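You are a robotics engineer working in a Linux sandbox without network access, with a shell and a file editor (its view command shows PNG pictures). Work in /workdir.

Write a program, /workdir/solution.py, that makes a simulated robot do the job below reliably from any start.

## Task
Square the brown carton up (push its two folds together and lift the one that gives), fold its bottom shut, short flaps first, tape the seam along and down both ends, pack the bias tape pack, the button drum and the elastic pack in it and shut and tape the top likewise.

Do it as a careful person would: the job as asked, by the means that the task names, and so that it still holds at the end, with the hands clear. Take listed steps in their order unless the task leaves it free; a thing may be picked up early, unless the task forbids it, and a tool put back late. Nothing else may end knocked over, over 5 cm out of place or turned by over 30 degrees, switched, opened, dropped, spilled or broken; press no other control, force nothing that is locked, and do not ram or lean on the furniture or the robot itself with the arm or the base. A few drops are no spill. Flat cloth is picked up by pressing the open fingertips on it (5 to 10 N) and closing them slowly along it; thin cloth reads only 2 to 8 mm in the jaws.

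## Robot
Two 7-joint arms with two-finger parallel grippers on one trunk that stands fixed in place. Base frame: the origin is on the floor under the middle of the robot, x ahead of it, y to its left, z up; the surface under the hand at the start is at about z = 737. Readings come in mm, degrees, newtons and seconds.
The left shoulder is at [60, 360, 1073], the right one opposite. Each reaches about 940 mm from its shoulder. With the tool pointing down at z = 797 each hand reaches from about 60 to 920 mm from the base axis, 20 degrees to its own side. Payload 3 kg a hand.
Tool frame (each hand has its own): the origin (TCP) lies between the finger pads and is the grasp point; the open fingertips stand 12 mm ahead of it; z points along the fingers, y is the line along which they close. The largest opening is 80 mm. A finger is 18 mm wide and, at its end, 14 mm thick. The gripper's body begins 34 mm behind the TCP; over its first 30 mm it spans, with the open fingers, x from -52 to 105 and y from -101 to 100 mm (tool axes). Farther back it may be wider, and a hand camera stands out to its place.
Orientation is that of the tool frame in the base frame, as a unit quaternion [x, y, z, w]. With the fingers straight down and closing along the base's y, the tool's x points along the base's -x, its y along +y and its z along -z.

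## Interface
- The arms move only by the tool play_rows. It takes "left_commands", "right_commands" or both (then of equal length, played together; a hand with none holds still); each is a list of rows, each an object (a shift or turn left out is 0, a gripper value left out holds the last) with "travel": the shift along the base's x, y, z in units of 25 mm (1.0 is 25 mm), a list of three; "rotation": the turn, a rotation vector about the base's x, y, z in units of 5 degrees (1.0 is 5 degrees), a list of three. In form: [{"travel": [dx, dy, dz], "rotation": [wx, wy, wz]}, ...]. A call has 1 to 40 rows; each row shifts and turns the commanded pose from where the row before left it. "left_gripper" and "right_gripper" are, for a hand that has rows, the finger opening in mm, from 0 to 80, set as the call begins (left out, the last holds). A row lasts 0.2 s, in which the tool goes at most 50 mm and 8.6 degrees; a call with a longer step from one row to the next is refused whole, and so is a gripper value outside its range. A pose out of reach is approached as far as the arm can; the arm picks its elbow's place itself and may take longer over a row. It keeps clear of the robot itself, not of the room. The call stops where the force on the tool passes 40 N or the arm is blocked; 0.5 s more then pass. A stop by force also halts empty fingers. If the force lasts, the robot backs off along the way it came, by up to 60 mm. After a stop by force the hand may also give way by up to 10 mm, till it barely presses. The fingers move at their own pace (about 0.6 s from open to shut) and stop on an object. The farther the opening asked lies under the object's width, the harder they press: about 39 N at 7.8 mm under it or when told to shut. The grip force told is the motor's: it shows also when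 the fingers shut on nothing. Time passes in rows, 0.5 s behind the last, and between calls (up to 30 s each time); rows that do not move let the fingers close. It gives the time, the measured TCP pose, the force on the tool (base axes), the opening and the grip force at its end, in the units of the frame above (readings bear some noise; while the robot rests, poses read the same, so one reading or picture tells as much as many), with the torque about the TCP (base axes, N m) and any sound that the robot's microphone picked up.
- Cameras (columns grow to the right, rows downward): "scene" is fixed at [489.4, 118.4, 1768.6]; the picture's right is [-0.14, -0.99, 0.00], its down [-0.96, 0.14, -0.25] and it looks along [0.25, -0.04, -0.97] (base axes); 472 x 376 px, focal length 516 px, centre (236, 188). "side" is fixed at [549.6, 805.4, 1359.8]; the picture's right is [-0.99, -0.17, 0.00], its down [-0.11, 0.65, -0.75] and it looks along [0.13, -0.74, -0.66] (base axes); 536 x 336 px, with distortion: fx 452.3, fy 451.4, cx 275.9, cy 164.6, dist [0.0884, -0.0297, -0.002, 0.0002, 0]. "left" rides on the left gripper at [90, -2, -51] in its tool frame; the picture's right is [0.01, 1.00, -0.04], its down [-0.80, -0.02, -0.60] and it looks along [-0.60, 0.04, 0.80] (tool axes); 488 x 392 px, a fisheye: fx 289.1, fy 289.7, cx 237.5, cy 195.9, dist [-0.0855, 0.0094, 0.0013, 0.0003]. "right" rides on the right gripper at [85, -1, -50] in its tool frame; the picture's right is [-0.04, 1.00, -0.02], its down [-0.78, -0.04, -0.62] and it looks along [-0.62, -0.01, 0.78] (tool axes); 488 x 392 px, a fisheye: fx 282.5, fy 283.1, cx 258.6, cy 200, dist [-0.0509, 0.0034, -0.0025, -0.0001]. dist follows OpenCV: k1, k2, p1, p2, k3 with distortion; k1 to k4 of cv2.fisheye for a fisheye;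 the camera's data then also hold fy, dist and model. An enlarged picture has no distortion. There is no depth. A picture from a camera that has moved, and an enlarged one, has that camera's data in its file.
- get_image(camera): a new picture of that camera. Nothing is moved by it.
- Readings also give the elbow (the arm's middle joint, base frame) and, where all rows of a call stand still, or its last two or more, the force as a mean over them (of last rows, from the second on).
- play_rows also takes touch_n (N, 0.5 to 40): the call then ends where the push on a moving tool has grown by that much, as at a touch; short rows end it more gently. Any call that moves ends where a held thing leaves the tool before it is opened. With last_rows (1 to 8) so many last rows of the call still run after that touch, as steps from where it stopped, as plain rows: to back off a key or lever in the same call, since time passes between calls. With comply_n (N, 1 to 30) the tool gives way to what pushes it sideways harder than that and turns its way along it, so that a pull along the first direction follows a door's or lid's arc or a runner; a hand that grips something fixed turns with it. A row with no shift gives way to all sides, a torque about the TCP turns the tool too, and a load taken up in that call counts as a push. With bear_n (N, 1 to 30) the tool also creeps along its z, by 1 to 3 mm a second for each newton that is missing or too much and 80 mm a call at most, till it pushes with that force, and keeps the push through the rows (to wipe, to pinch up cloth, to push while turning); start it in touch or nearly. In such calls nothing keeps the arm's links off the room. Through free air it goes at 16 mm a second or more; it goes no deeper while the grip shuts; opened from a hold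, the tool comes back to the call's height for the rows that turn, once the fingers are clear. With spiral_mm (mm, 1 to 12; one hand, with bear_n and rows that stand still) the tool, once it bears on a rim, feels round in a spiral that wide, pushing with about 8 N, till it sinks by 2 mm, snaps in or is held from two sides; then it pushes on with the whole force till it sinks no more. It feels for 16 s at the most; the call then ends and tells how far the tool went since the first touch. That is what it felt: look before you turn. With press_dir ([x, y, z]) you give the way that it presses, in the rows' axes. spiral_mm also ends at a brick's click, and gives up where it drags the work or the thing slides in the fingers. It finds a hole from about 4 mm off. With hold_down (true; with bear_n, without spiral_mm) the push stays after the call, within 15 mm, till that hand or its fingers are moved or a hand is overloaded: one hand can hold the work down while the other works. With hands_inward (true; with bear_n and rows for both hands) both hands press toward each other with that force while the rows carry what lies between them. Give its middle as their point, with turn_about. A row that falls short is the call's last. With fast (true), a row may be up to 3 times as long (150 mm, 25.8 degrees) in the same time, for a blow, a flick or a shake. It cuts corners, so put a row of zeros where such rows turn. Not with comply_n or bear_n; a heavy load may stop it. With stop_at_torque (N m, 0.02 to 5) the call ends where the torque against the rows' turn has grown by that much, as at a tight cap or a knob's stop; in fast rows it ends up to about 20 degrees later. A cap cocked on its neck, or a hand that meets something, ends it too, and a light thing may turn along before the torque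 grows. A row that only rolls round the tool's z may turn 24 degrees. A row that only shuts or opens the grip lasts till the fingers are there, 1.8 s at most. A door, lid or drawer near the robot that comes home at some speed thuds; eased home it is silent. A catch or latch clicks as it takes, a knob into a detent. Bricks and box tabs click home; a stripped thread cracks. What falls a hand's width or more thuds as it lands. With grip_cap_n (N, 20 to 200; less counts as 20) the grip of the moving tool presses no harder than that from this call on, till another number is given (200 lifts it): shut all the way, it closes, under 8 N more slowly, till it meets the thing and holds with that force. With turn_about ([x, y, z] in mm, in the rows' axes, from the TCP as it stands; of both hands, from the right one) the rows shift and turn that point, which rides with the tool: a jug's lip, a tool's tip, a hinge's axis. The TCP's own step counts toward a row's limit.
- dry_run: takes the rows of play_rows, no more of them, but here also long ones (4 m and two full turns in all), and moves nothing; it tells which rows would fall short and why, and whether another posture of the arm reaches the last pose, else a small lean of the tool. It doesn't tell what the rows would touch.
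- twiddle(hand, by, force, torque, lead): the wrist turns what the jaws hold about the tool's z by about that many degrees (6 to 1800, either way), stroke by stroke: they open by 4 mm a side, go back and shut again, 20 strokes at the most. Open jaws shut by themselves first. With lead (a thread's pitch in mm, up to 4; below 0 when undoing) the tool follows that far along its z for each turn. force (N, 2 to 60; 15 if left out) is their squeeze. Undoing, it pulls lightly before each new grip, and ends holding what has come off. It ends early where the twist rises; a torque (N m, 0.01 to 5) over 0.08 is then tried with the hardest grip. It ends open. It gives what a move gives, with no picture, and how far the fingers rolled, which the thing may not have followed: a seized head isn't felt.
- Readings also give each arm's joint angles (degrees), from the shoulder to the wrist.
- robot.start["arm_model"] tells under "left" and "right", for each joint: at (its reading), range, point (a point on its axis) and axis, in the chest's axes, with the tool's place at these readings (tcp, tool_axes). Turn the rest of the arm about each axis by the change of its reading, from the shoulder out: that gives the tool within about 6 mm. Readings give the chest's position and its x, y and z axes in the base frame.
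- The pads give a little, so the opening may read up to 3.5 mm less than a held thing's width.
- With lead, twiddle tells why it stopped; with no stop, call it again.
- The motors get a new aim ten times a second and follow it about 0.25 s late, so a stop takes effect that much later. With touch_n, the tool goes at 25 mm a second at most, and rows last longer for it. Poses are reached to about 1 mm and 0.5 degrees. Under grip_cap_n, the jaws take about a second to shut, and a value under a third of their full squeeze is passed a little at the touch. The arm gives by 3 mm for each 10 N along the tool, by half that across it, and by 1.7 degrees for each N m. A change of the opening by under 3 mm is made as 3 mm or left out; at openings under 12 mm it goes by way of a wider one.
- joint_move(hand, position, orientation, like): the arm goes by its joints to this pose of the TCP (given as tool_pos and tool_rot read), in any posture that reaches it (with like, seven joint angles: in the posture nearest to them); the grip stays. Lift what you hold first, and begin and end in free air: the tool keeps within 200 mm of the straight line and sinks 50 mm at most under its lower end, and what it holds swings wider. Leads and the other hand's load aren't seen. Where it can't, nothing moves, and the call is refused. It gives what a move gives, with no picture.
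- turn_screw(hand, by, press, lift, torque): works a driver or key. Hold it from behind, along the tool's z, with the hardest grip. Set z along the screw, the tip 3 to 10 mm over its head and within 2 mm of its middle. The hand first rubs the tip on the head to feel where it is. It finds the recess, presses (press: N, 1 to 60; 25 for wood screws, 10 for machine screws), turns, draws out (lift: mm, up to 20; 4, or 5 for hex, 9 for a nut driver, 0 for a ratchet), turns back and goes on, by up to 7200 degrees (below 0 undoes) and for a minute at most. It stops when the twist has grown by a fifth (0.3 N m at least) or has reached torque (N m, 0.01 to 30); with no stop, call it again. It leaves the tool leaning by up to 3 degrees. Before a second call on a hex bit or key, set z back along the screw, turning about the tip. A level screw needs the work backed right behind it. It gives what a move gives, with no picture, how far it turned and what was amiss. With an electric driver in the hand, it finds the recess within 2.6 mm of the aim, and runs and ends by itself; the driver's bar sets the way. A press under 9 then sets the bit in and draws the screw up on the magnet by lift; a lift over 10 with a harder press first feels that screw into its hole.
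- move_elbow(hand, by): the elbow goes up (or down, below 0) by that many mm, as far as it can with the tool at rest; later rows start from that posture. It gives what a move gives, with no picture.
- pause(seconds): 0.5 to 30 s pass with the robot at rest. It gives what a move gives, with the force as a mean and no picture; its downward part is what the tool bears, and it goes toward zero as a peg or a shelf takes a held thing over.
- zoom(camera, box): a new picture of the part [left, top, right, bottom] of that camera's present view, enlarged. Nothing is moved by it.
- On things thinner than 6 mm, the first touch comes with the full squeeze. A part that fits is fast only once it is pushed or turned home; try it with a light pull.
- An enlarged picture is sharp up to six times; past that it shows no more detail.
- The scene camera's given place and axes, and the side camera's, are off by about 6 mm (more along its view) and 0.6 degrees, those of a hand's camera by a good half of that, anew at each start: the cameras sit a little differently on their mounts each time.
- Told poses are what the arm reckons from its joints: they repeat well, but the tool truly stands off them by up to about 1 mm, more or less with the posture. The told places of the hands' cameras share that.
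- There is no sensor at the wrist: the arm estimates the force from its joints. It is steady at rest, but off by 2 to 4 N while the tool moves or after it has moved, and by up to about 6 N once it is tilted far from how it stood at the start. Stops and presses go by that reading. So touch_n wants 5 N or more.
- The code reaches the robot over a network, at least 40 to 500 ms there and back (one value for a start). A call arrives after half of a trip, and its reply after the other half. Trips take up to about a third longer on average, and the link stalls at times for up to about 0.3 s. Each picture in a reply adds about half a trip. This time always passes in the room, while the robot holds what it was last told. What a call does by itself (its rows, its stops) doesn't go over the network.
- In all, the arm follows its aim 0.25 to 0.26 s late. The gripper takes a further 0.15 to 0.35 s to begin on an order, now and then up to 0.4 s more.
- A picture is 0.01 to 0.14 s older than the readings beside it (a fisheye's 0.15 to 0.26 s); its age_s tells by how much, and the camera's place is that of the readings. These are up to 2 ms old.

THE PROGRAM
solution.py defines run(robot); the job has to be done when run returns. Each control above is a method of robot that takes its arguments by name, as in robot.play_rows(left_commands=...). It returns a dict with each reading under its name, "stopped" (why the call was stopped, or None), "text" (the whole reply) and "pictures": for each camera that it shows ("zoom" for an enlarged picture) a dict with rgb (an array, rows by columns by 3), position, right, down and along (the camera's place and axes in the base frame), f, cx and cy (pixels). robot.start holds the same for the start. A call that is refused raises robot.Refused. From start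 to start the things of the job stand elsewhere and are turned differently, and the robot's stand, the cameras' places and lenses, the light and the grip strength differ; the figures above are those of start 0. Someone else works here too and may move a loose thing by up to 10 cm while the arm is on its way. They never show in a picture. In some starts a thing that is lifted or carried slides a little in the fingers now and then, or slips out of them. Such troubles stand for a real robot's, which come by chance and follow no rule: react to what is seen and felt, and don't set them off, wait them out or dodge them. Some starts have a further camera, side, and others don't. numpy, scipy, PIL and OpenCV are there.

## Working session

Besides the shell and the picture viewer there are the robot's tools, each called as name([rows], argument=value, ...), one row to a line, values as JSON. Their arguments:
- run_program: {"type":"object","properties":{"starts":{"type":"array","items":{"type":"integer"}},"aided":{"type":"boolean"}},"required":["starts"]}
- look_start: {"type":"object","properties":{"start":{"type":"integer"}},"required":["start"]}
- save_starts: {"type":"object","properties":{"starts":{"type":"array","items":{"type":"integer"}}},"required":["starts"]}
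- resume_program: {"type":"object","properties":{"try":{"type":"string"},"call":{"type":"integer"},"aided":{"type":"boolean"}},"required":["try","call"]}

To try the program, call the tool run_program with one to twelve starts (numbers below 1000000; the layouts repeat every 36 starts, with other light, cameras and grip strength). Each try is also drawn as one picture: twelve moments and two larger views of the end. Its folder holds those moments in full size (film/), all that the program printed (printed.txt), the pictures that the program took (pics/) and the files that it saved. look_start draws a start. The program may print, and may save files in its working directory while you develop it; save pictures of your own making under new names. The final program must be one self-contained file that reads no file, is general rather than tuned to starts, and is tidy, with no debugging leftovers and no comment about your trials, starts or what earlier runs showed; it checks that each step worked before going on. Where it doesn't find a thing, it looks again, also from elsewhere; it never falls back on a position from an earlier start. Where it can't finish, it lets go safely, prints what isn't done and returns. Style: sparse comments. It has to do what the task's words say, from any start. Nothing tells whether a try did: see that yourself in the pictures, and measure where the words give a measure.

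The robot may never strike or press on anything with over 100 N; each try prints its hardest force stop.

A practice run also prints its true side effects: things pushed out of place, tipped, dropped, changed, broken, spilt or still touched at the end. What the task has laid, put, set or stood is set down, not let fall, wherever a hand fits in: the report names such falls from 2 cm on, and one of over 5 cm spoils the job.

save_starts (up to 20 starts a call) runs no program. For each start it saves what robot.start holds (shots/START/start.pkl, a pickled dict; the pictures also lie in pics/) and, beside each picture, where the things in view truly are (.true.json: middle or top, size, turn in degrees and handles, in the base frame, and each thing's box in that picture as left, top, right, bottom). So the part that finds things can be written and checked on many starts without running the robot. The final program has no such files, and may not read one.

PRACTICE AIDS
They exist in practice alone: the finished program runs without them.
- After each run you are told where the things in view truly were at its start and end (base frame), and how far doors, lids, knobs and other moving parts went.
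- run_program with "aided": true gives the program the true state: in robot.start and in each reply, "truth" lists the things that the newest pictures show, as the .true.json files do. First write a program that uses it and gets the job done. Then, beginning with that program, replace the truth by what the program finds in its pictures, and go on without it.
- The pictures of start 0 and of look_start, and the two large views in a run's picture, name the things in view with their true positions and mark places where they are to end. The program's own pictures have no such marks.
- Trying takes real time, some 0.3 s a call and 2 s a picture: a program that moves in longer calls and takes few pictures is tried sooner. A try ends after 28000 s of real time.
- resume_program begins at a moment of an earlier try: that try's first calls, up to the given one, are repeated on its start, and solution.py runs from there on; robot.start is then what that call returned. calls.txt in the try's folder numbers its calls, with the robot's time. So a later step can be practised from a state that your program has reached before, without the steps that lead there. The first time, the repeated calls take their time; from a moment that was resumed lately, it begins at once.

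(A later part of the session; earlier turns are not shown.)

```bash
cd /workdir && cat src/50_job.py src/55_fold.py
```

```text
TIP = 12.4
RIM_UPSIDE_DOWN, RIM_UPRIGHT = 173, 99.5
PACK_LEAN = 8
PLACES = {'bias tape pack': (-27, 8), 'button drum': (39, 8), 'elastic pack': (-24, 38)}


class Job:
    """The carton's frame has u along its seam, to the right or away, and its origin level with the upper flaps' creases."""

    def __init__(self, robot):
        self.rig = Rig(robot)
        self.table, self.flat, self.opened, self.box, self.gun = 740.0, None, 0, None, None
        self.hold, self.goods = None, {}
        self.bench, self.lay_at, self.fold_at, self.tape_at = None, None, None, None

    def steps(self):
        return [
            ('find the carton and the tape gun', self.survey),
            ('slide the carton into reach', self.slide),
            ('square the carton up', self.square),
            ('stand it upside down', self.stand_up),
            ('fold the short bottom flaps', lambda: self.fold_short_flaps(0)),
            ('fold the long bottom flaps', self.fold_long_flaps),
            ('tape the bottom', self.tape),
            ('turn the carton over', self.turn_over),
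            ('open it wide', self.open_wide),
            *((f'pack the {name}', lambda name=name: self.pack(name)) for name in GOODS),
            ('fold the short top flaps', lambda: self.fold_short_flaps(-66)),
            ('fold the long top flaps', self.fold_long_flaps),
            ('tape the top', self.tape),
        ]

    def retry(self, action, times=3):
        for _ in range(times - 1):
            try:
                return action()
            except Failed as trouble:
                print('Trying again:', trouble)
                self.lift_hands()
        return action()

    def lift_hands(self, height=300, hands=HANDS):
        rig = self.rig
        rig.go(**{h: [shifted(rig.aims[h], Z * max(self.table + height - rig.aims[h][0][2], 0))] for h in hands}, step=25)

    def within_reach(self, hand, point, reach=750):
        out = (point - self.rig.arms[hand].shoulder) * (1, 1, 0)
        return point - unit(out) * max(norm(out) - reach, 0)

    def travel(self, pair):
        """Bring both hands to these poses, by the joints where they have far to turn."""
        rig = self.rig
        if all(norm(rotvec(pose[1] @ rig.aims[h][1].T)) < 95 and abs(rig.now[h + '_joint angles'][2]) < 35 for h, pose in zip(HANDS, pair)):
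            rig.both(pair)
        else:
            for hand, pose in zip(HANDS, pair):
                rig.swing(hand, pose)

    def watch(self, middle, half, height, yaw=0):
        """Look at a place from its left and from its right."""
        at = Frame(*middle[:2], yaw, self.table)
        self.travel([(self.within_reach(h, at(0, s * half, height)), down(yaw - s * 90)) for h, s in zip(HANDS, (1, -1))])
        return [self.rig.look(h) for h in HANDS]

    def overview(self, n=0):
        x, y, yaw = ((430, 0, 25), (480, 110, 40), (480, -110, 10))[n % 3]
        self.travel([(vec(x, y + 520, 1120), down(-yaw)), (vec(x, y - 330, 1120), down(yaw))])
        return [self.rig.look(camera) for camera in ('left', 'right', 'scene')]

    def survey(self):
        rig = self.rig
        shots = {h: [(View(rig.now['pictures'][h]), *rig.pose(h), rig.width(h))] for h in HANDS}
        for hand, view in zip(HANDS, self.overview()):
            rig.shifts[hand] = camera_shift(shots[hand] + [(view, *rig.pose(hand), rig.width(hand))])
        self.map_bench()

    def map_bench(self):
        for n in range(3):
            views = self.overview(n)
            self.flat = find_flat(views, self.table)
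            self.table = self.flat.origin[2] if self.flat and not self.bench else self.table
            self.gun = find_gun(views[:1], self.table) or find_gun(views[2:], self.table)
            if self.flat and self.gun:
                break
        else:
            raise Failed('the tape gun is not in sight' if self.flat else 'the carton is not in sight')
        by_hands, by_scene = fit_flat(views[:2], self.flat), fit_flat(views[2:], self.flat)
        if by_hands and by_scene:
            self.flat = by_hands
            views[2].eye += by_hands.origin - by_scene.origin
        self.bench = bench = Bench(views, self.flat, self.gun)
        self.tape_at = bench.spot(np.vstack([patch(-130, 222, -110, 110), patch(-110, 110, -160, 260)]), Frame(560, 110, 10, self.table),
                                  range(530, 571, 10), range(20, 211, 10), [10], 130)
        lane = self.tape_at.origin[1]
        self.fold_at = bench.spot(np.vstack([patch(-135, 135, -90, 135), patch(-235, 235, 20, 70)]), Frame(470, lane, -90, self.table),
                                  range(400, 521, 10), np.arange(-40, 41, 10) + lane, [-90], 100)
        self.lay_at = bench.spot(np.vstack([patch(-215, 215, -130, 130), patch(-345, 345, -30, 30), patch(-280, -215, -105, 105)]),
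                                 Frame(490, 60, -90, self.table), range(380, 541, 15), range(-60, 181, 15), (-96, -90, -84), 100)

    def see_flat(self):
        for _ in range(4):
            if self.opened < 10:
                found = fit_flat(self.watch(self.flat.origin, 170, 170), self.flat)
            else:
                found, self.opened = fit_tube(self.watch(self.flat(-60, 0, 0), 230, 280), self.flat)
            if found is None:
                self.map_bench()
                continue
            moved, self.flat = norm(found.origin - self.flat.origin), found
            if moved < 30:
                return
        raise Failed('the flat carton is not in sight')

    def feel(self, hand, depth):
        """Lower a hand until its fingertips touch; gives the height of what they touch."""
        if not self.rig.nudge(hand, -depth * Z, step=2, touch_n=7):
            raise Failed('the fingers met nothing')
        return self.rig.pose(hand)[0][2] - TIP

    def slide(self, within=20):
        for _ in range(7):
            self.see_flat()
            if self.opened > 40 or norm((self.flat.origin - self.lay_at.origin)[:2]) + abs(wrap(self.flat.yaw - self.lay_at.yaw)) * 2 < within:
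                return
            route = self.bench.route(self.flat, self.lay_at)
            whole = abs(route[-1].yaw - self.flat.yaw)
            share = whole / np.ceil(whole / 62 + 1e-6)
            self.drag([self.flat] + [f for f in route if abs(f.yaw - self.flat.yaw) < share + 1])
        raise Failed('the carton does not slide')

    def drag(self, frames):
        """Slide the flat carton through these frames under a fingertip of each hand."""
        rig = self.rig
        spots = block(range(-160, 161, 20), range(-105, 106, 35), [0])
        tracks = np.array([f.place(spots) for f in frames])
        strain = [np.maximum(np.linalg.norm((tracks - rig.arms[h].shoulder)[..., :2], axis=2).max(0) - 755, 0)
                  + np.maximum(25 - self.bench.inset(tracks).min(0), 0) for h in HANDS]
        apart = (tracks[:, :, None, 1] - tracks[:, None, :, 1]).min(0)
        cost = (20 * (strain[0][:, None] + strain[1] + np.maximum(225 - apart, 0))
                + np.linalg.norm(spots[:, None] + spots, axis=2) + np.linalg.norm(spots[:, None] - spots, axis=2) / 2)
        pair = spots[list(np.unravel_index(cost.argmin(), cost.shape))]
        middle = (frames[0].yaw + frames[-1].yaw) / 2

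        def poses(frame, heights):
            return [(vec(*frame.place(p)[:2], z), down(frame.yaw - middle - s * 90)) for p, z, s in zip(pair, heights, (1, -1))]

        rig.both(poses(frames[0], [self.table + 110] * 2), poses(frames[0], [self.table + 38] * 2), opening=0, step=25, still=1)
        tops = vec(*(self.feel(h, 36) for h in HANDS))
        self.table = tops.mean() - 10.5
        rig.both(poses(frames[0], tops + TIP - 3.5), step=2)
        self.flat = frames[-1].at(self.table)
        try:
            rig.both(*(poses(f, tops + TIP - 3.5) for f in frames[1:]), step=18, turn=5)
        except Failed as trouble:
            print('Sliding stopped:', trouble)
        self.lift_hands(110)

    def square(self):
        for _ in range(4):
            try:
                self.open_tube()
            except Failed as trouble:
                print('Squaring stopped:', trouble)
                self.rig.nudge('right', self.flat.u * 70 + Z * 10, step=10)
            self.lift_hands(260)
            self.opened = 75
            self.slide(within=35)
            if self.opened > 60:
                return
        raise Failed('the carton does not stay open')

    def open_tube(self):
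        """Push the folds together, lift the one that gives, then bend the creases past square so that they stay."""
        rig, flat = self.rig, self.flat
        stop, lever = down(flat.yaw), down(flat.yaw + 180)
        rig.both(*(((flat(-207, 0, w), stop), (flat(207, 0, w), lever)) for w in (110, 30)), opening=40, step=25, still=1)
        level = self.feel('left', 28)
        if abs(level - self.table) > 5.5:
            raise Failed('a finger came down on the carton')
        self.table = level
        self.flat = flat = flat.at(level)

        def arc(angle):
            return flat(44 + 150 * cos(angle), 0, 10 + 150 * sin(angle)), lever

        def fork(angle, press=0, out=0, back=0):
            lean, opening = 45 + 0.4 * max(angle - 60, 0), 28 + 0.35 * max(angle - 55, 0)
            lower = 8 + 150 * sin(angle) - press - opening * cos(lean)
            under = (4 + 150 * sin(angle) - 4 * cos(angle) - lower) * cos(max(angle, lean)) / sin(max(angle, lean))
            axis, across = (flat.u * cos(a) + Z * sin(a) for a in (lean, lean + 90))
            tips = flat(32 + 150 * cos(angle) + 4 * sin(angle) - under + out, 0, lower) + opening / 2 * across
            return (tips + (12 + back) * axis, aim(-axis, -flat.v)), opening

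        def bend(*stages):
            for pose, opening in stages:
                try:
                    rig.move('right', pose, opening=opening, step=9)
                except Slipped:
                    rig.move('right', pose, step=9)

        rig.both(((flat(-207, 0, 13.5), stop), (flat(207, 0, 14), lever)), step=5)
        rig.both(((flat(-197, 0, 13.5), stop), (flat(197, 0, 14), lever)), ((flat(-186, 0, 13.5), stop), (flat(186, 0, 17.5), lever)), step=3)
        if (rig.force('right') - rig.force('left')) @ flat.u < 18:
            raise Failed('the folds are not between the fingers')
        rig.move('right', *((flat(184 - w * w / 300, 0, 17.5 + w), lever) for w in (4, 12, 20, 30, 40)), step=3)
        rig.move('left', (flat(-193, 0, 13.5), stop))
        rig.move('right', arc(20), arc(30), arc(45), step=8)
        rig.move('left', (flat(-194, 0, 15.5), rot(flat.v, -3) @ stop), (flat(-200, 0, 17), rot(flat.v, -25) @ stop), turn=2.5)
        rig.move('right', *map(arc, (60, 75, 60, 45, 35, 25)), shifted(arc(25), flat.u * 30), step=10)
        rig.move('right', (flat(230, 0, 160), lever), fork(21, -50, 12, 60)[0], opening=28)
        rig.move('right', fork(21, 0, 12, 30)[0], step=25)
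        bend(fork(21, 0, 12), fork(21), fork(38), fork(55))
        rig.move('left', (flat(-199, 0, 21), rot(flat.v, -30) @ stop))
        bend(fork(70, 3), fork(82, 5))
        rig.move('left', *(shifted(rig.aims['left'], flat.u * u + Z * w) for u, w in ((-15, 10), (-20, 70), (-70, 210))), step=25)
        bend(fork(92, 5), fork(105, 5), fork(118, 4), fork(132, 3), fork(118, -3), fork(100, -8, 5), fork(75, -30, 20))

    def see_box(self, guess, lane):
        """Find the standing carton near a guess; gives how far it is out of square."""
        for half, height, spread in ((235, 300, 24), (300, 380, 120)):
            found, skew = fit_box(self.watch(guess.origin, half, height, lane), guess, self.table, spread)
            if found:
                self.box = found
                return skew
        raise Failed('the carton is not where it was set')

    def stand_up(self):
        rig, flat = self.rig, self.flat
        middle, goal = flat(-75 + 116 * cos(self.opened) / sin(self.opened), 0, 120), self.fold_at.at(self.table)

        def clamp(point, gap, roll, u):
            return [(point + s * u * (124 + gap), aim(-s * u, rot(-u, roll - 12) @ Z)) for s in (-1, 1)]

        self.travel(clamp(middle + Z * 160, 70, 0, flat.u))
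        rig.both(clamp(middle + Z * 70, 30, 0, flat.u), clamp(middle, 20, 0, flat.u), opening=40, step=25)
        self.squeeze(clamp(middle, -3, 0, flat.u))
        rig.both(clamp(middle + Z * 90, -3, 0, flat.u), *(clamp(goal(0, 44, w), -3, 90, goal.u) for w in (210, 140)), step=15)
        rig.both(clamp(goal(0, 44, 126), -3, 90, goal.u), step=3)
        rig.both(clamp(goal(0, 44, 127), 25, 90, goal.u), step=8)
        rig.both(clamp(goal(0, 44, 200), 30, 70, goal.u), clamp(goal(0, 44, 320), 100, 0, goal.u))
        self.see_box(goal.at(self.table + RIM_UPSIDE_DOWN), 0)

    def squeeze(self, pair):
        self.rig.both(pair, step=4)
        if (self.rig.force('left') - self.rig.force('right')) @ unit(pair[0][0] - pair[1][0]) < 10:
            raise Failed('the carton is not between the hands')
    def flap(self, side, along, angle, radius, off=0):
        """A point off the outer face of a flap that is turned inward by this angle, and that face's normal."""
        box = self.box
        out = {'left': -box.u, 'right': box.u, 'near': -box.v, 'far': box.v}[side]
        crease = box(0, along, 0) + 112 * out if side in HANDS else box(along, 0, 4) + 77 * out
        normal = out * cos(angle) + Z * sin(angle)
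        return crease + (Z * cos(angle) - out * sin(angle)) * radius + normal * (2 + off), normal

    def raised(self, pose, height=300):
        return vec(*pose[0][:2], max(pose[0][2], self.table + height)), pose[1]

    def pinch(self, hand):
        if not 1.5 < self.rig.grip(hand, 0, grip_cap_n=200) < 7:
            self.rig.grip(hand, 40)
            raise Failed('the fingers missed the flap')

    def fold_short_flaps(self, far_angle):
        """Fold each short flap against the other hand, and tip the far long flap over them so that they stay down."""
        rig, box = self.rig, self.box
        level, steep = aim(box.u * cos(12) - Z * sin(12), Z), aim(-Z, -box.v)

        def left(angle, radius, off=0):
            return self.flap('left', -38, angle, radius, off)[0] - level @ vec(-9, 0, 12), level

        def right(angle, radius, off=0):
            return self.flap('right', -38, angle, radius, off)[0] + box.u * 33.5 + Z * TIP, steep

        def end(angle, along=-93, off=0):
            point, normal = self.flap('far', along, angle, 58, off - 2)
            return point, rot(normal, 10) @ aim(box.u, np.cross(box.u, normal))

        def far(angle, off=0):
            return touching(*self.flap('far', 20, angle, 44 / sin(angle), off), steep, 80)

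        self.travel([self.raised(left(0, 0, 90), 320), self.raised(right(0, 0, 90), 320)])
        rig.both((left(0, 0, 40), right(0, 62, 40)), (left(0, 0, 10), right(0, 62, 12)), opening=(0, 40), step=25)
        rig.both(*((left(0, 0, 3), right(*p)) for p in ((0, 62), (15, 60), (30, 58), (45, 58), (60, 60), (75, 62), (90, 62, -5))), step=8)
        rig.move('left', left(0, 10, 14), left(0, 62, 14), step=20)
        rig.move('left', *(left(*p) for p in ((0, 62), (15, 59), (30, 56), (45, 50), (60, 42), (75, 36), (90, 33, -10))), step=8)
        rig.move('right', (box(80, -38, 19), steep), (box(35, -38, 20), steep), step=8)
        rig.grip('right', 80)
        rig.move('right', (box(0, -38, 22), steep), (box(0, -38, 12.5), steep), step=8)
        if rig.force('right')[2] > 20:
            raise Failed('the short flaps do not go down')
        rig.move('left', (box(-100, -38, 30), level), (box(-170, -38, 45), level), step=15)
        rig.move('left', end(far_angle, -160), opening=64)
        rig.move('left', end(far_angle), step=12)
        self.pinch('left')
        rig.move('left', *map(end, np.linspace(far_angle, 60, 10)[1:]), turn=6)
        rig.move('right', (box(0, -38, 72), steep), (box(20, 42, 72), steep), far(60, 2), step=18)
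        rig.move('left', end(60, off=7), opening=22, still=3)
        rig.move('left', end(60, -160, 7), step=15)
        rig.move('right', far(75), far(90), far(90, -7), step=6, still=2)
        rig.go([self.raised(end(0, -260))], [far(60), (box(20, 42, 125), steep)])
        self.take_near_flap()

    def take_near_flap(self):
        turn = aim(-Z, self.box.u)
        self.rig.move('right', (self.box(78, -77, 120), turn), opening=44)
        self.rig.move('right', (self.box(78, -77, 66), turn), step=10)
        self.pinch('right')

    def tow(self, goal):
        """Slide the carton to another place by the flap that the right hand holds."""
        start, end = self.box.state, goal.at(self.box.origin[2]).state
        end[2] = start[2] + wrap(end[2] - start[2])
        frames = [Frame(*s) for s in np.linspace(start, end, 9)[1:]]
        self.rig.move('right', *((f(78, -77, 66), aim(-Z, f.u)) for f in frames), turn=6.5)
        if self.rig.width('right') < 1.5:
            raise Slipped('the flap slipped from the fingers')
        self.box = frames[-1]

    def fold_long_flaps(self):
        """Turn the carton lengthwise and shut it; the right hand stays on the seam."""
        self.tow(self.tape_at)
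        rig, box = self.rig, self.box
        aslant = unit(box.u - box.v)

        def far(radius, off):
            return touching(*self.flap('far', -42, 90, radius, off), aim(-box.v * sin(35) - Z * cos(35), -box.u))

        def near(angle, off=0):
            turn = aim(-aslant * sin(30) - Z * cos(30), aslant)
            return touching(*self.flap('near', 17, angle, 58 - angle / 9, off), turn, 80, -box.v)

        rig.swing('left', self.raised(far(-130, 0)))
        rig.move('left', far(10, 100), far(28, 78), opening=0)
        rig.move('left', far(45, -7), step=4)
        rig.grip('right', 80)
        rig.move('right', near(0, 15))
        rig.move('right', *map(near, range(0, 81, 20)), near(90, -9), step=8)
        if rig.pose('right')[0][2] > near(90, 6)[0][2]:
            raise Failed('the long flaps do not lie flat')
        rig.nudge('left', 40 * (box.v + Z), step=15)

    def turn_over(self):
        """Tip the carton over twice between both hands, end over end."""
        self.see_box(self.box, self.box.yaw)
        rig, foot = self.rig, self.box.at(self.table)

        def clamp(u, w, roll, gap=-6, pitch=0):
            turns = [rot(foot.u, s * pitch) @ aim(-s * foot.v, rot(foot.v, roll) @ Z) for s in (1, -1)]
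            return [touching(foot(u, s * (79 + gap), w), s * foot.v, turn, 50) for s, turn in zip((1, -1), turns)]

        self.travel(clamp(-45, 300, -35, 110))
        rig.both(clamp(-45, 210, -35, 25), clamp(-45, 135, -35, 18), opening=50, step=30)
        self.squeeze(clamp(-45, 135, -35))
        rig.both(clamp(-45, 222, -35), clamp(25, 222, 55), clamp(25, 172, 55), step=18)
        rig.both(clamp(25, 158, 55), step=3)
        rig.both(clamp(25, 159, 55, 20), step=8)
        rig.both(clamp(-20, 159, -17, 20), clamp(-20, 159, -90, 20))
        self.squeeze(clamp(-20, 159, -90))
        rig.both(clamp(-20, 198, -90), clamp(45, 198, 0), clamp(45, 150, 0), clamp(45, 104, 0, pitch=6), step=18)
        rig.both(clamp(45, 87, 0, pitch=6), step=3)
        rig.both(clamp(45, 89, 0, 15, 6), step=8)
        rig.both(clamp(45, 200, 0, 30, 6), clamp(0, 300, 0, 110, 6))
        self.see_box(foot.at(self.table + RIM_UPRIGHT), foot.yaw)

    def open_wide(self):
        """Bend the far flap outward to let the hand's camera by, and turn the carton crosswise for packing."""
        rig, box = self.rig, self.box

        def inside(angle, off=0, radius=58):
            point, normal = self.flap('far', -25, -angle, radius, -4 - off)
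            return touching(point, -normal, aim(-box.v * sin(10) - Z * cos(10), box.v))

        rig.move('right', self.raised((box(78, -77, 0), aim(-Z, box.u)), 260))
        self.take_near_flap()
        rig.move('left', inside(0, 10, 150), inside(0, 10, 95), opening=60)
        rig.move('left', inside(0, 10), *map(inside, (20, 45, 70, 90, 110, 130, 110, 90, 70)), inside(60, 10, 100), step=9)
        rig.move('left', self.raised((self.fold_at(-235, 0, 0), down(-90))))
        self.tow(self.fold_at)
        rig.grip('right', 40)
        self.lift_hands()
        self.see_box(self.box, 0)
```

```bash
cd /workdir && cat src/60_tape.py src/65_pack.py src/90_run.py; cat build.py; cat exp/t0.py exp/t5.py
```

```text
    def gun_grasp(self):
        """The pose on the gun's handle, leaning where the reach or a neighbour asks for it."""
        gun = self.gun
        cant = 7 if self.bench.room(gun.place(patch(-20, 0, 85, 105))).min() < 6 else 0
        return gun(0, 0, 33), rot(gun.u, cant) @ rot(gun.v, -18) @ down(gun.yaw)

    def fetch_gun(self):
        rig = self.rig
        for n in range(6):
            pose = self.gun_grasp()
            rig.move('left', self.raised(rig.aims['left'], 160), shifted(pose, Z * 130), opening=56)
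            found = find_gun([rig.look('left')], self.table)
            if found is None:
                rig.move('left', (self.within_reach('left', self.gun(-150, 60 * (-1)**n, 360)), down(0)))
                self.gun = find_gun([rig.look('left')], self.table) or find_gun([rig.look('scene')], self.table) or self.gun
                continue
            moved, self.gun = norm(found.origin - self.gun.origin), found
            if moved > 20:
                continue
            pose = self.gun_grasp()
            rig.move('left', shifted(pose, Z * 45), step=25)
            if rig.move('left', pose, step=5, touch_n=12):
                continue
            rig.grip('left', 30)
            rig.nudge('left', self.gun.u * 18, step=4)
            if 17 < rig.grip('left', 0, grip_cap_n=200) < 27:
                self.hold = vec(12, 0, 33), rot(Y, -18) @ down(0)
                rig.nudge('left', Z * 150, step=20)
                return
            rig.grip('left', 56)
        raise Failed('the tape gun could not be picked up')

    def return_gun(self):
        rig, pose = self.rig, shifted(self.gun_grasp(), self.gun.u * 12)
        rig.move('left', shifted(pose, Z * 150), step=35)
        rig.move('left', shifted(pose, Z * 25), step=20)
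        rig.move('left', shifted(pose, -Z * 4), step=3, touch_n=9)
        rig.grip('left', 56)
        self.hold = None
        rig.nudge('left', Z * 130, step=25)

    def roller(self, u, w, steep, v=0, splay=0, twist=0):
        """The left hand's pose that puts the gun's roller at this place, with the gun pointing down so steeply."""
        ahead = -self.box.u * cos(steep) - Z * sin(steep)
        gun = rot(Z, twist) @ rot(self.box.u, splay) @ np.column_stack([ahead, np.cross(self.box.v, ahead), self.box.v])
        return self.box(u, v, w) + gun @ (self.hold[0] - GUN_ROLLER), gun @ self.hold[1]

    def roll(self, *places, **options):
        self.rig.move('left', *(self.roller(*p) for p in places), **options)

    def tape(self):
        rig, roll = self.rig, self.roll
        rig.move('left', self.raised(shifted(rig.aims['left'], self.box.v * 120), 280))
        rig.swing('left', (self.box.at(self.table)(0, 215, 240), down(self.box.yaw - 90)))
        self.box = fit_box([rig.look('left')], self.box, self.table)[0] or self.box
        box = self.box
        rig.move('left', (box.at(self.table)(90, 300, 350), down(box.yaw)))
        self.fetch_gun()
        level = -20, max(self.table + 230 - box.origin[2], 115), 90, 430, 90
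        roll(level, step=25, turn=6)
        self.hold = vec(12, 0, 33), rot(Y, -17) @ down(0)
        roll((-20, -55, 90, 225), step=25, turn=6)
        roll((-20, -55, 90, 109), step=10)
        roll((-20, -55, 90, 125), (-60, 45, 90, 125), (-160, 45, 85), (-150, -14, 82), (-142, -48, 82), step=20)
        rig.heard = ''
        roll((-112, -48, 82), step=31, still=2)
        roll((-113, -2, 82), (-124, 4, 85), (-122, 28, 90), (-107, 28, 94), step=6, still=2)
        free = rig.force('left')[2]
        for w in range(16, 0, -3):
            roll((-107, w, 94), step=4, still=2)
            if rig.force('left')[2] > free + 7:
                break
        rise = rig.pose('left')[0][2] - rig.aims['left'][0][2]
        print('top', w, rise, rig.force('left')[2] - free)
        self.hold = self.hold[0] - X * (w + rise - 16.5), self.hold[1]
        roll((-50, 12, 94), step=6)
        beside = touching(box(30, -56, 6), Z, aim(box.v * sin(35) - Z * cos(35), -box.v))
        rig.nudge('right', Z * 25, step=15)
        rig.move('right', shifted(beside, Z * 18))
        rig.move('right', shifted(beside, -Z * 9), step=5)
        roll((40, 12, 94), (108, 12, 90), (110, 17, 80), (112, 19, 40), (133, 19, 37), (135, -4, 37), step=8, turn=5)
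        roll((114, -5, 37), (114, -50, 37), step=6, still=2)
        roll((145, -58, 45), (185, -58, 65), (230, -58, 85), step=8, turn=5)
        print('heard', rig.heard.count('rip'), rig.heard.count('snap'))
        rig.nudge('right', Z * 30, step=15)
        rig.move('right', self.raised(shifted(rig.aims['right'], -box.v * 150)))
        roll((200, 50, 90), (-20, 50, 90, 225), level, step=30, turn=6)
        self.return_gun()
        self.lift_hands()
    def see_goods(self, name, views, near=None):
        spot = spot_goods(views, name, self.table, near)
        found = None if spot is None else fit_goods(views[-1:], name, spot)
        if found:
            self.goods[name] = found
        return found

    def goods_grasp(self, name):
        """The best pose that the right arm can take on one of the goods, its opening and its lean."""
        (foot, size), shape = self.goods[name], GOODS[name][1]
        length, width, height = np.ptp(shape, axis=0) * size
        others = np.vstack([f.place(patch(*np.sort(GOODS[n][1], 0)[[0, -1], :2].T.ravel()) * (k if len(GOODS[n][1]) == 8 else 0.85))
                            for n, (f, k) in self.goods.items() if n != name] + [-1000 * X])
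        opening, away = min(width + 20, 80), unit((foot.origin - self.tape_at.origin) * Y)
        yaws = [(a + b, b) for a in (0, 180) for b in (0, -12, 12, -24, 24)] if length > width + 5 else [(a, 0) for a in range(0, 360, 15)]
        choices = []
        for (yaw, twist), lean, cant in itertools.product(yaws, (PACK_LEAN, 20, 33), (0, -8, 8)):
            at = Frame(*foot.origin[:2], foot.yaw + yaw, foot.origin[2])
            point = foot(cos(yaw - twist) * (length - width) * 0.72 * (twist == 0), 0, height + 1 - lean / 8)
            turn = rot(at.u, cant) @ aim(at.u * sin(lean) - Z * cos(lean), at.u)
            near = abs((others - point) @ at.axes)
            tight = np.clip(np.minimum(20 - near[:, 0], opening / 2 + 20 - near[:, 1]), 0, 15).max()
            low = abs(at.v @ away) * (8 - cant * np.sign(at.v @ away))
            cost = 8 * tight + 3 * low + abs(cant) + 2 * abs(twist) + 8 * (lean - PACK_LEAN) - 6 * at.u[0]
            choices.append((cost, (point, turn), min(opening + abs(twist) / 2, 80), lean))
        for _, pose, opening, lean in sorted(choices, key=lambda c: c[0]):
            if self.rig.arms['right'].posture(pose)[1] > 9:
                return pose, opening, lean
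        raise Failed(f'the {name} is out of reach')

    def veer(self, pose, **options):
        """Take the right hand, pointing down, to a pose the way round that its wrist allows."""
        (a, start), (b, end) = self.rig.aims['right'], pose
        first, last = (70 + wrap(np.degrees(np.arctan2(-r[1, 0], -r[0, 0])) - 70) for r in (start, end))
        halfway = [((a + b) / 2, down((first + last) / 2))] if abs(last - first) > 120 else []
        self.rig.move('right', *halfway, pose, **options)

    def pick(self, name):
        """Grip one of the goods and lift it; gives the hand's lean and where the hand is on it."""
        rig = self.rig
        for _ in range(4):
            before = self.goods[name][0].origin
            pose, opening, _ = self.goods_grasp(name)
            self.veer(self.raised(pose, 240), opening=opening)
            rig.move('right', shifted(pose, Z * 105))
            if not self.see_goods(name, [rig.look('right')], before):
                raise Failed(f'the {name} is no longer there')
            fine, opening, lean = self.goods_grasp(name)
            if norm(self.goods[name][0].origin - before) < 20:
                break
        self.veer(shifted(fine, Z * 90), opening=opening)
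        rig.move('right', shifted(fine, Z * 32), step=20, still=1)
        if rig.move('right', fine, step=4, touch_n=9) and rig.pose('right')[0][2] > fine[0][2] + 4:
            raise Failed(f'the hand met something above the {name}')
        (foot, size), at = self.goods[name], rig.pose('right')[0]
        if abs(rig.grip('right', 0, grip_cap_n=20) + 1.5 - np.ptp(GOODS[name][1][:, 1]) * size) > 8:
            rig.grip('right', opening)
            raise Failed(f'the fingers missed the {name}')
        rig.move('right', self.raised(rig.aims['right'], 250), step=25)
        return lean, norm((at - foot.origin)[:2]), at[2] - foot.origin[2]

    def set_down(self, pose, above):
        """Lower what the right hand holds from this far above a pose until it stands, and let go."""
        rig = self.rig
        self.veer(self.raised(pose, 250), step=35)
        if rig.width('right') < 15:
            raise Slipped('the hand is empty')
        rig.move('right', shifted(pose, Z * above), step=25, still=1)
        rig.move('right', shifted(pose, -Z * 3), step=5, touch_n=8)
        if rig.pose('right')[0][2] > pose[0][2] + 17:
            raise Failed('the hand met something on its way down')
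        rig.grip('right', rig.width('right') + 14)
        rig.move('right', self.raised(rig.aims['right'], 230), step=20)

    def pack(self, name):
        rig = self.rig
        self.veer((vec(430, -250, self.table + 350), down(25)))
        views = [rig.look('right')]
        self.goods = {}
        for other in list(GOODS)[list(GOODS).index(name):]:
            self.see_goods(other, views)
        lean, ahead, height = self.pick(name)
        v, floor = PLACES[name]
        box = self.box.at(self.table)
        self.set_down((box(0, max(v + ahead, -6), floor + height), aim(box.v * sin(lean) - Z * cos(lean), box.v)), 185 - floor)
        self.see_box(self.box, 0)
def run(robot):
    job = Job(robot)
    steps = job.steps()
    for i, (_, step) in enumerate(steps):
        try:
            step()
        except (Failed, robot.Refused) as trouble:
            print(f'Stopped: {trouble}. Not done: ' + '; '.join(name for name, _ in steps[i:]))
            job.let_go()
            return
    print('The carton is packed and taped.')
#!/usr/bin/env python3
"""build.py final | build.py dev [last] [run_dir step] [extra.py]"""
import sys,glob,py_compile,os,time
src='\n\n\n'.join(open(f).read().strip('\n') for f in sorted(glob.glob('/workdir/src/*.py')))+'\n'
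src=src.replace('\n\n\n    def ','\n\n    def ')
a=sys.argv[1:]
if a[0]=='dev':
    ex=[x for x in a if x.endswith('.py')]; a=[x for x in a if x not in ex]
    last=int(a[1]) if len(a)>1 else 99; res=''
    if len(a)>2:
        f=glob.glob(f'/workdir/runs/{a[2]}*/state_{a[3]}_*.txt')[0]; res=open(f).read(); print('resume',f)
    src+=f"\nLAST={last}\nSPLIT={os.environ.get('SPLIT','').split()!r}\nLETGO={os.environ.get('LETGO',0)}\nRESUME={res!r}\nTRACE={os.environ.get('TRACE','fit_flat fit_tube fit_box find_gun fit_goods fit_gun_in_hand see_tape').split()!r}\n"+open('/workdir/dev.py').read()+''.join(open(x).read() for x in ex)
open('/workdir/solution.py','w').write(src); py_compile.compile('/workdir/solution.py',doraise=True); print(time.ctime())
def tsetup(job, box=(529.5,54,10,919.5)):
    global rl, rig, st
    rig=job.rig; job.box=Frame(*box); job.hold=vec(0,0,33),rot(Y,-8)@down(0)
    def st(t):
        P,R=rig.pose('left'); G=R@job.hold[1].T; b=job.box
        snd=rig.heard; rig.heard=''
        print(t,'r',_g(b.local(P+G@(GUN_ROLLER-job.hold[0]))),'F',_g(rig.force('left')@b.axes,'%.1f'),'M%.2f'%(vec(*rig.now['left_ft_torque'])@b.v),'w',rig.width('left'),_spy.inhand(rig.now).split(' M')[0].split(' h')[-1],'rip'*snd.count('rip'),'SNAP'*snd.count('snap'),_spy.truth().split('box')[-1].split(' t9')[0])
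    def rl(*ps,**k):
        for p in ps: rig.move('left',job.roller(*p),**{'step':6,'turn':5,'still':2,**k}); st(p)
def extra(job):
    tsetup(job,(530.3,55,10,920)); job.hold=vec(12,0,33),rot(Y,-16)@down(0)
    mv=lambda *ps,**k: job.roll(*ps,**k)
    T=(82,0,0,-7)
    mv((-160,-10,*T),(-135,-36,*T),step=15)
    rl(*[(u,-36,*T) for u in (-130,-127,-125.5,-124,-122.5,-121,-119)],step=0.6)
    rl((-119,-20,*T),(-119,-2,*T))
    mv((-124,4,85),(-122,28,90),(-107,28,94),step=6); rl((-107,15,94),(-80,15,94))
    rl((-80,40,94),(-80,80,94),(-80,130,94),(-140,130,94,80),step=15); rig.robot.zoom(camera='scene',box=[190,150,310,250])
    mv((-50,30,94),step=20); rl((-50,14,94),(-35,14,94),(-35,40,94),(-140,130,94,80),step=8); rig.robot.zoom(camera='scene',box=[190,150,310,250])
```

```bash
cd /workdir && cat src/20_view.py src/30_find.py src/35_carton.py
```

```text
class View:
    """One picture with its camera's geometry and its colours freed of the camera's cast."""

    def __init__(self, pic, tone=None):
        self.pic = pic
        self.eye = vec(*pic['position'])
        self.axes = np.array([pic[k] for k in ('right', 'down', 'along')], float)
        rgb = cv2.GaussianBlur(np.asarray(pic['rgb'], np.float32), (0, 0), 0.7) + 8
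        hue = np.log(rgb[..., :2] / rgb[..., 1:])
        self.tone = tone or self.find_tone(rgb, hue)
        white, gain = self.tone
        a, b = np.moveaxis((hue - white) * gain, -1, 0)
        light = rgb.mean(2)
        self.maps = {
            'light': np.minimum(light / light.mean(), 1.2),
            'dark': ramp(light / light.mean(), 0.75, 0.3),
            'table': ramp(-a, 0.04, 0.12) * ramp(b, 0.0, 0.06),
            'card': ramp(a, -0.16, 0.06) * ramp(b, 0.12, 0.24) * ramp(a, 0.5, 0.35),
            'red': ramp(a - 0.6 * np.abs(b - 0.1), 0.1, 0.4),
            'teal': ramp(-a - 1.5 * np.abs(b + 0.03), -0.02, 0.2),
            'purple': ramp(a - 1.5 * b, 0.05, 0.35) * ramp(-b, -0.03, 0.06) * ramp(a, -0.05, 0.03),
            'orange': ramp(a, 0.11, 0.3) * ramp(b, 0.15, 0.35),
        }
        for kind in ('teal', 'purple', 'orange'):
            self.maps[kind] = cv2.morphologyEx(self.maps[kind], cv2.MORPH_CLOSE, np.ones((7, 7)))

    @staticmethod
    def find_tone(rgb, hue):
        def mode(values, guess, radius):
            for k in (2.5, 1.5, 1, 1):
                near = values[np.linalg.norm(values - guess, axis=1) < radius * k]
                guess = np.median(near, 0) if len(near) > 50 else guess
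            return guess

        low = rgb.min(2)
        white = mode(hue[(low > np.percentile(low, 90)) & (rgb.max(2) < 258)], vec(0, 0.03), 0.07)
        green = mode(hue.reshape(-1, 2) - white, vec(-0.24, 0.2), 0.09)
        return white, np.clip(0.27 / norm(green), 0.75, 1.3)

    def pixels(self, points):
        c = self.pic
        x, y, z = np.moveaxis((points - self.eye) @ self.axes.T, -1, 0)
        r = np.hypot(x, y) + 1e-9
        k = list(c.get('dist', ())) + [0] * 5
        if c.get('model') == 'fisheye':
            t = np.minimum(np.arctan2(r, z), 1.6)
            bent = t * (1 + k[0] * t**2 + k[1] * t**4 + k[2] * t**6 + k[3] * t**8)
        else:
            t = np.minimum(r / np.maximum(z, 1e-6), 1.2)
            bent = t * (1 + k[0] * t**2 + k[1] * t**4)
        return c['cx'] + c['f'] * bent * x / r, c['cy'] + c.get('fy', c['f']) * bent * y / r

    def read(self, kind, points):
        """A colour map's values where these points show; nan outside the picture."""
        col, row = self.pixels(points)
        return ndimage.map_coordinates(self.maps[kind], [row - 0.5, col - 0.5], order=1, cval=np.nan)

    def outline(self, corners):
        """The ends of the edges that bound a convex solid in this picture."""
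        rays = corners - self.eye
        basis = aim(rays.mean(0), self.axes[0])
        seen = rays @ basis
        hull = cv2.convexHull((1000 * seen[:, :2] / np.maximum(seen[:, 2:], 1)).astype(np.float32), returnPoints=False)
        return corners[hull[:, 0]], corners[np.roll(hull[:, 0], -1)]

    def contrast(self, kind, a, b, width):
        """How much more of a colour lies just inside these edges than just outside."""
        if not len(a):
            return 0.0
        n = max(2, 72 // len(a))
        on = a[:, None] + (b - a)[:, None] * ((np.arange(n) + 0.5) / n)[:, None]
        span = np.cross(unit(b - self.eye), unit(a - self.eye))
        out = unit(span)[:, None, None] * (width * vec(0.2, 0.5, 1))[:, None]
        inner, outer = self.read(kind, np.array([on[:, :, None] - out, on[:, :, None] + out]))
        return float(np.average(np.nan_to_num(inner - outer).mean((1, 2)), weights=np.linalg.norm(span, axis=1) + 1e-9))


def climb(score, start, scales, widths):
    """Maximise score(state, width), coarse to fine; entries with a scale of zero stay."""
    state = vec(*start)
    moves = np.array([m for m in np.diag(vec(*scales)) if m.any()])
    simplex = np.vstack([np.zeros(len(moves)), 0.5 * np.eye(len(moves))])
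    for width in widths:
        best = optimize.minimize(lambda x: -score(state + width * x @ moves, width), simplex[0], method='Nelder-Mead',
                                 options={'initial_simplex': simplex, 'xatol': 0.04, 'fatol': 1, 'maxfev': 300})
        state = state + width * best.x @ moves
    return state, -best.fun


def camera_shift(shots):
    """How far a hand's camera sits from its told place (tool axes), judged by its dark finger pads."""
    def score(shift, width):
        total = 0
        for view, pos, turn, opening in shots:
            lines = [vec((8.3, 1.5, 11), (8.3, 9.3, 11), (8.3, 9.3, -4.1), (-5, 9.3, -4.1)) + Y * opening / 2]
            lines.append(lines[0][::-1] * vec(1, -1, 1))
            lines = (np.array(lines) - shift) @ turn.T + pos
            total += view.contrast('dark', lines[:, :-1].reshape(-1, 3), lines[:, 1:].reshape(-1, 3), width)
        return total

    steps = range(-9, 10, 3)
    return climb(score, max(block([0], steps, steps), key=lambda s: score(s, 3)), (2, 1, 1), (3, 1.5))[0]


def fit_solids(views, kind, solids, start, scales, widths):
    """Fit the outlines of solids(state) to a colour; gives the state and the mean contrast."""
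    def score(state, width):
        return np.mean([v.contrast(kind, *v.outline(s), width) for s in solids(state) for v in views])

    return climb(score, start, scales, widths)


CELL = 4
PLAN = np.stack(np.meshgrid(np.arange(160, 1060, CELL), np.arange(-640, 860, CELL), [0.0], indexing='ij'), -1)[:, :, 0]


def from_above(views, kind, z):
    """A colour as each view shows it on the level z; nan where the view has nothing."""
    return np.array([v.read(kind, PLAN + Z * z) for v in views], np.float32)


def blend(maps):
    return np.nansum(maps, 0) / np.maximum(np.isfinite(maps).sum(0), 1).astype(np.float32)


def search(inside, outside, distance, reach, rim, yaws):
    """The place and turn at which a shape, given by its signed distance, best fits two plan maps."""
    steps = np.arange(-reach // CELL, reach // CELL + 1) * CELL
    found = []
    for yaw in yaws:
        d = distance(*(block(steps, steps, [0]) @ rot(Z, yaw)).T[:2]).reshape(len(steps), -1)
        core, ring = np.float32(d < 0), np.float32((d > CELL) & (d < rim))
        fit = cv2.filter2D(inside, -1, core / core.sum(), borderType=cv2.BORDER_CONSTANT)
        fit *= cv2.filter2D(outside, -1, ring / ring.sum(), borderType=cv2.BORDER_CONSTANT)
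        at = np.unravel_index(fit.argmax(), fit.shape)
        found.append((fit[at], *PLAN[at][:2], yaw))
    return max(found)


FLAT = block((-183.5, 183.5), (-126.5, 126.5), (0, 11))


def fit_flat(views, guess, rough=False):
    state, quality = fit_solids(views, 'card', lambda s: [Frame(*s).place(FLAT)], guess.state,
                                (1, 1, 0.3, rough), (24, 12) if rough else (24, 10, 5))
    return Frame(*state) if quality > 0.25 else None


def find_flat(views, z):
    """The flat carton, with u toward the fold that gives."""
    card, table = (blend(from_above(views, kind, z + 8)) for kind in ('card', 'table'))
    quality, *state = search(card, table, lambda u, v: np.maximum(abs(u) - 187, abs(v) - 127), 260, 30, range(0, 180, 6))
    flat = fit_flat(views, Frame(*state, z), True) if quality > 0.3 else None
    if flat is None:
        return None

    def slots(side):
        across = block(side * np.arange(22, 53), [-115, -100, -85, -70, 70, 85, 100, 115], [9]).reshape(31, 8, 3)
        light = np.array([v.read('light', flat.place(across)) for v in views])
        return np.nansum(np.median(light, 1) - light.min(1))

    return flat if slots(-1) > slots(1) else Frame(*(flat.state + vec(0, 0, 180, 0)))


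GUN_HANDLE = block((-111, 18), (-10.5, 10.5), (14, 44))
GUN_HUB = disc(76, 26, 37, [57])
GUN_ROLLER = vec(183, -32.5, 29)


def find_gun(views, z):
    """The tape gun: the origin lies under the grip on its handle, u points to its head."""
    red = blend(from_above(views, 'red', z + 44))
    quality, *state = search(red, 1 - red, lambda u, v: np.minimum(np.maximum(abs(u + 49) - 63, abs(v) - 12),
                                                                  np.hypot(u - 76, v - 26) - 37), 160, 30, range(-180, 180, 6))
    state, contrast = fit_solids(views, 'red', lambda s: [Frame(*s).place(GUN_HANDLE), Frame(*s).place(GUN_HUB)],
                                 (*state, z), (1, 1, 0.5, 0), (12, 6, 3))
    return Frame(*state) if quality > 0.35 and contrast > 0.3 else None


GOODS = {
    'bias tape pack': ('teal', block((-35, 35), (-22.5, 22.5), (0, 30))),
    'button drum': ('purple', disc(0, 0, 24.5, (0, 32))),
    'elastic pack': ('orange', block((-30, 30), (-20, 20), (0, 28))),
}


def spot_goods(views, name, z, near=None, within=200):
    """The rough place of one of the goods, by its colour."""
    colour = blend(from_above(views, GOODS[name][0], z + 30))
    region = 1 if near is None else np.float32(np.linalg.norm((PLAN - near)[..., :2], axis=2) < within)
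    quality, x, y, _ = search(colour * region, (1 - colour)**2, lambda u, v: np.interp(np.hypot(u, v), (0, 26, 55, 99), (-9, 0, CELL, 48)),
                              84, 30, [0])
    return vec(x, y, z) if quality > 0.12 else None


def fit_goods(views, name, spot):
    """The foot and the turn of one of the goods, and its size against the usual one."""
    kind, shape = GOODS[name]
    around = np.nanmean(views[-1].read('table', spot + disc(0, 0, 55, [0], 36)))
    foot = spot[2] + (0 if around > 0.75 else 11)

    def fit(state, free_size, widths):
        return fit_solids(views, kind, lambda s: [Frame(*s[:3], foot).place(shape * (1 + 0.08 * np.tanh(s[3])))],
                          state, (1, 1, 3 * (len(shape) == 8), 0.3 * free_size), widths)

    state, _ = max((fit((*spot[:2], yaw, 0), False, (12, 6)) for yaw in range(0, 180, 45)), key=lambda f: f[1])
    state, quality = fit(state, True, (5, 3))
    return (Frame(*state[:3], foot), 1 + 0.08 * np.tanh(state[3])) if quality > 0.25 else None


def tube(angle):
    """The corners of the carton lying on a long wall, opened by this angle, in the flat carton's frame."""
    low = block((-183.5 - 5 * sin(angle), 33.5 + 5 * sin(angle)), (-126.5, 126.5), (0, 7))
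    return np.vstack([low, low + 150 * vec(cos(angle), 0, sin(angle))])


def fit_tube(views, guess):
    """The frame of the lying carton and how far it is open."""
    state, quality = max((fit_solids(views, 'card', lambda s: [Frame(*s[:4]).place(tube(np.clip(s[4], 0, 130)))],
                                     (*guess.state, angle), (1, 1, 0.3, 0, 0.6), (30, 14, 6, 4))
                          for angle in (10, 75)), key=lambda f: f[1])
    return (Frame(*state[:4]), state[4]) if quality > 0.25 else (None, 0)


def fit_box(views, guess, table, spread=24):
    """The frame of the standing carton, from its foot and its upright edges, and how far it is out of square."""
    height = guess.origin[2] - table
    shape = block((-113.5, 113.5), (-78.5, 78.5), (-height, 0))

    def score(state, width):
        corners = Frame(*state[:4]).place(shape + np.outer(shape[:, 1], (sin(state[4]), cos(state[4]) - 1, 0)))
        total = 0
        for view in views:
            a, b = view.outline(corners)
            low = np.minimum(a[:, 2], b[:, 2]) < table + 1
            total += view.contrast('card', a[low], b[low], width)
        return total / len(views)

    steps, turns = np.arange(-spread, spread + 1, 24), np.arange(-spread // 3, spread // 3 + 1, 8)
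    starts = [vec(*guess.state, 0) + vec(*shift, 0, 0) for shift in block(steps, steps, turns)]
    state, _ = climb(score, max(starts, key=lambda s: score(s, 26)), (1, 1, 0.4, 0, 0), (20,))
    state, quality = climb(score, state, (1, 1, 0.4, 0, 0.6), (10, 5, 3))
    return (Frame(*state[:4]), state[4]) if quality > 0.3 else (None, 0)


def patch(u0, u1, v0, v1):
    return block(np.linspace(u0, u1, int((u1 - u0) / 25) + 2), np.linspace(v0, v1, int((v1 - v0) / 25) + 2), [0])


class Bench:
    """The table's near edge and the room between the things on it; the carton counts as room."""

    def __init__(self, views, flat, gun):
        free = np.nan_to_num(from_above(views, 'table', flat.origin[2])).max(0) > 0.5
        free |= (abs(flat.local(PLAN))[..., :2] < (194, 136)).all(-1)
        free = ndimage.median_filter(free, 9)
        ys = np.flatnonzero(abs(PLAN[0, :, 1] - 100) < 340)[::6]
        x, y = PLAN[free[:, ys].argmax(0), ys, :2].T
        self.slope = np.median((x[10:] - x[:-10]) / (y[10:] - y[:-10]))
        self.edge = np.median(x - self.slope * y)
        free |= self.inset(PLAN) < 30
        free &= ~(abs(gun.local(PLAN) - X * 40)[..., :2] < (158, 22)).all(-1)
        self.gaps = CELL * (ndimage.distance_transform_edt(free) - ndimage.distance_transform_edt(~free))

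    def inset(self, points):
        return points[..., 0] - self.edge - self.slope * points[..., 1]

    def room(self, points):
        cells = np.moveaxis((points - PLAN[0, 0])[..., :2] / CELL, -1, 0)
        return ndimage.map_coordinates(self.gaps, cells, order=1, mode='nearest')

    def crowding(self, points, margin):
        return (np.maximum(margin - self.room(points), 0)**2).sum(-1)

    def spot(self, footprint, wish, xs, ys, yaws, inset):
        """The place nearest to the wish at which a footprint has room."""
        def cost(frame):
            off = (frame.state - wish.state) * vec(1, 1, 4, 0)
            return self.crowding(frame.place(footprint), 20) + off @ off / 30 + 50 * max(inset - self.inset(frame.origin), 0)**2

        return min((Frame(*s, wish.origin[2]) for s in block(xs, ys, yaws)), key=cost)

    def route(self, flat, goal):
        """Frames through which the flat carton can slide to the goal."""
        a, b = flat.state, goal.state.copy()
        b[2] = a[2] + wrap(b[2] - a[2])
        rim = patch(-187, 187, -127, 127)
        rim = rim[(abs(rim[:, :2]) > (186, 126)).any(1)]

        def path(x, y, early, late):
            vias = [vec(x, y, a[2] + (b[2] - a[2]) * k, a[3]) for k in (early, late)]
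            return [Frame(*s) for p, q in zip([a, *vias], [*vias, b]) for s in np.linspace(p, q, 7)[1:]]

        def cost(frames):
            places = np.array([f.place(rim) for f in [flat, *frames]])
            overhang = np.maximum(85 - self.inset(np.array([f.origin for f in frames])), 0)
            return self.crowding(places, 20).sum() / 5 + 5 * overhang @ overhang + np.linalg.norm(np.diff(places, axis=0), axis=2).mean(1).sum()

        vias = block(np.arange(-45, 140, 30) + b[0], np.arange(-90, 91, 30) + (a[1] + b[1]) / 2, [0])[:, :2]
        direct = path(*(a + b)[:2] / 2, 0.5, 0.5)
        return min([direct] + [path(*via, *turns) for via in vias for turns in ((0, 1), (0.5, 0.5), (0, 0.5))], key=cost)
```

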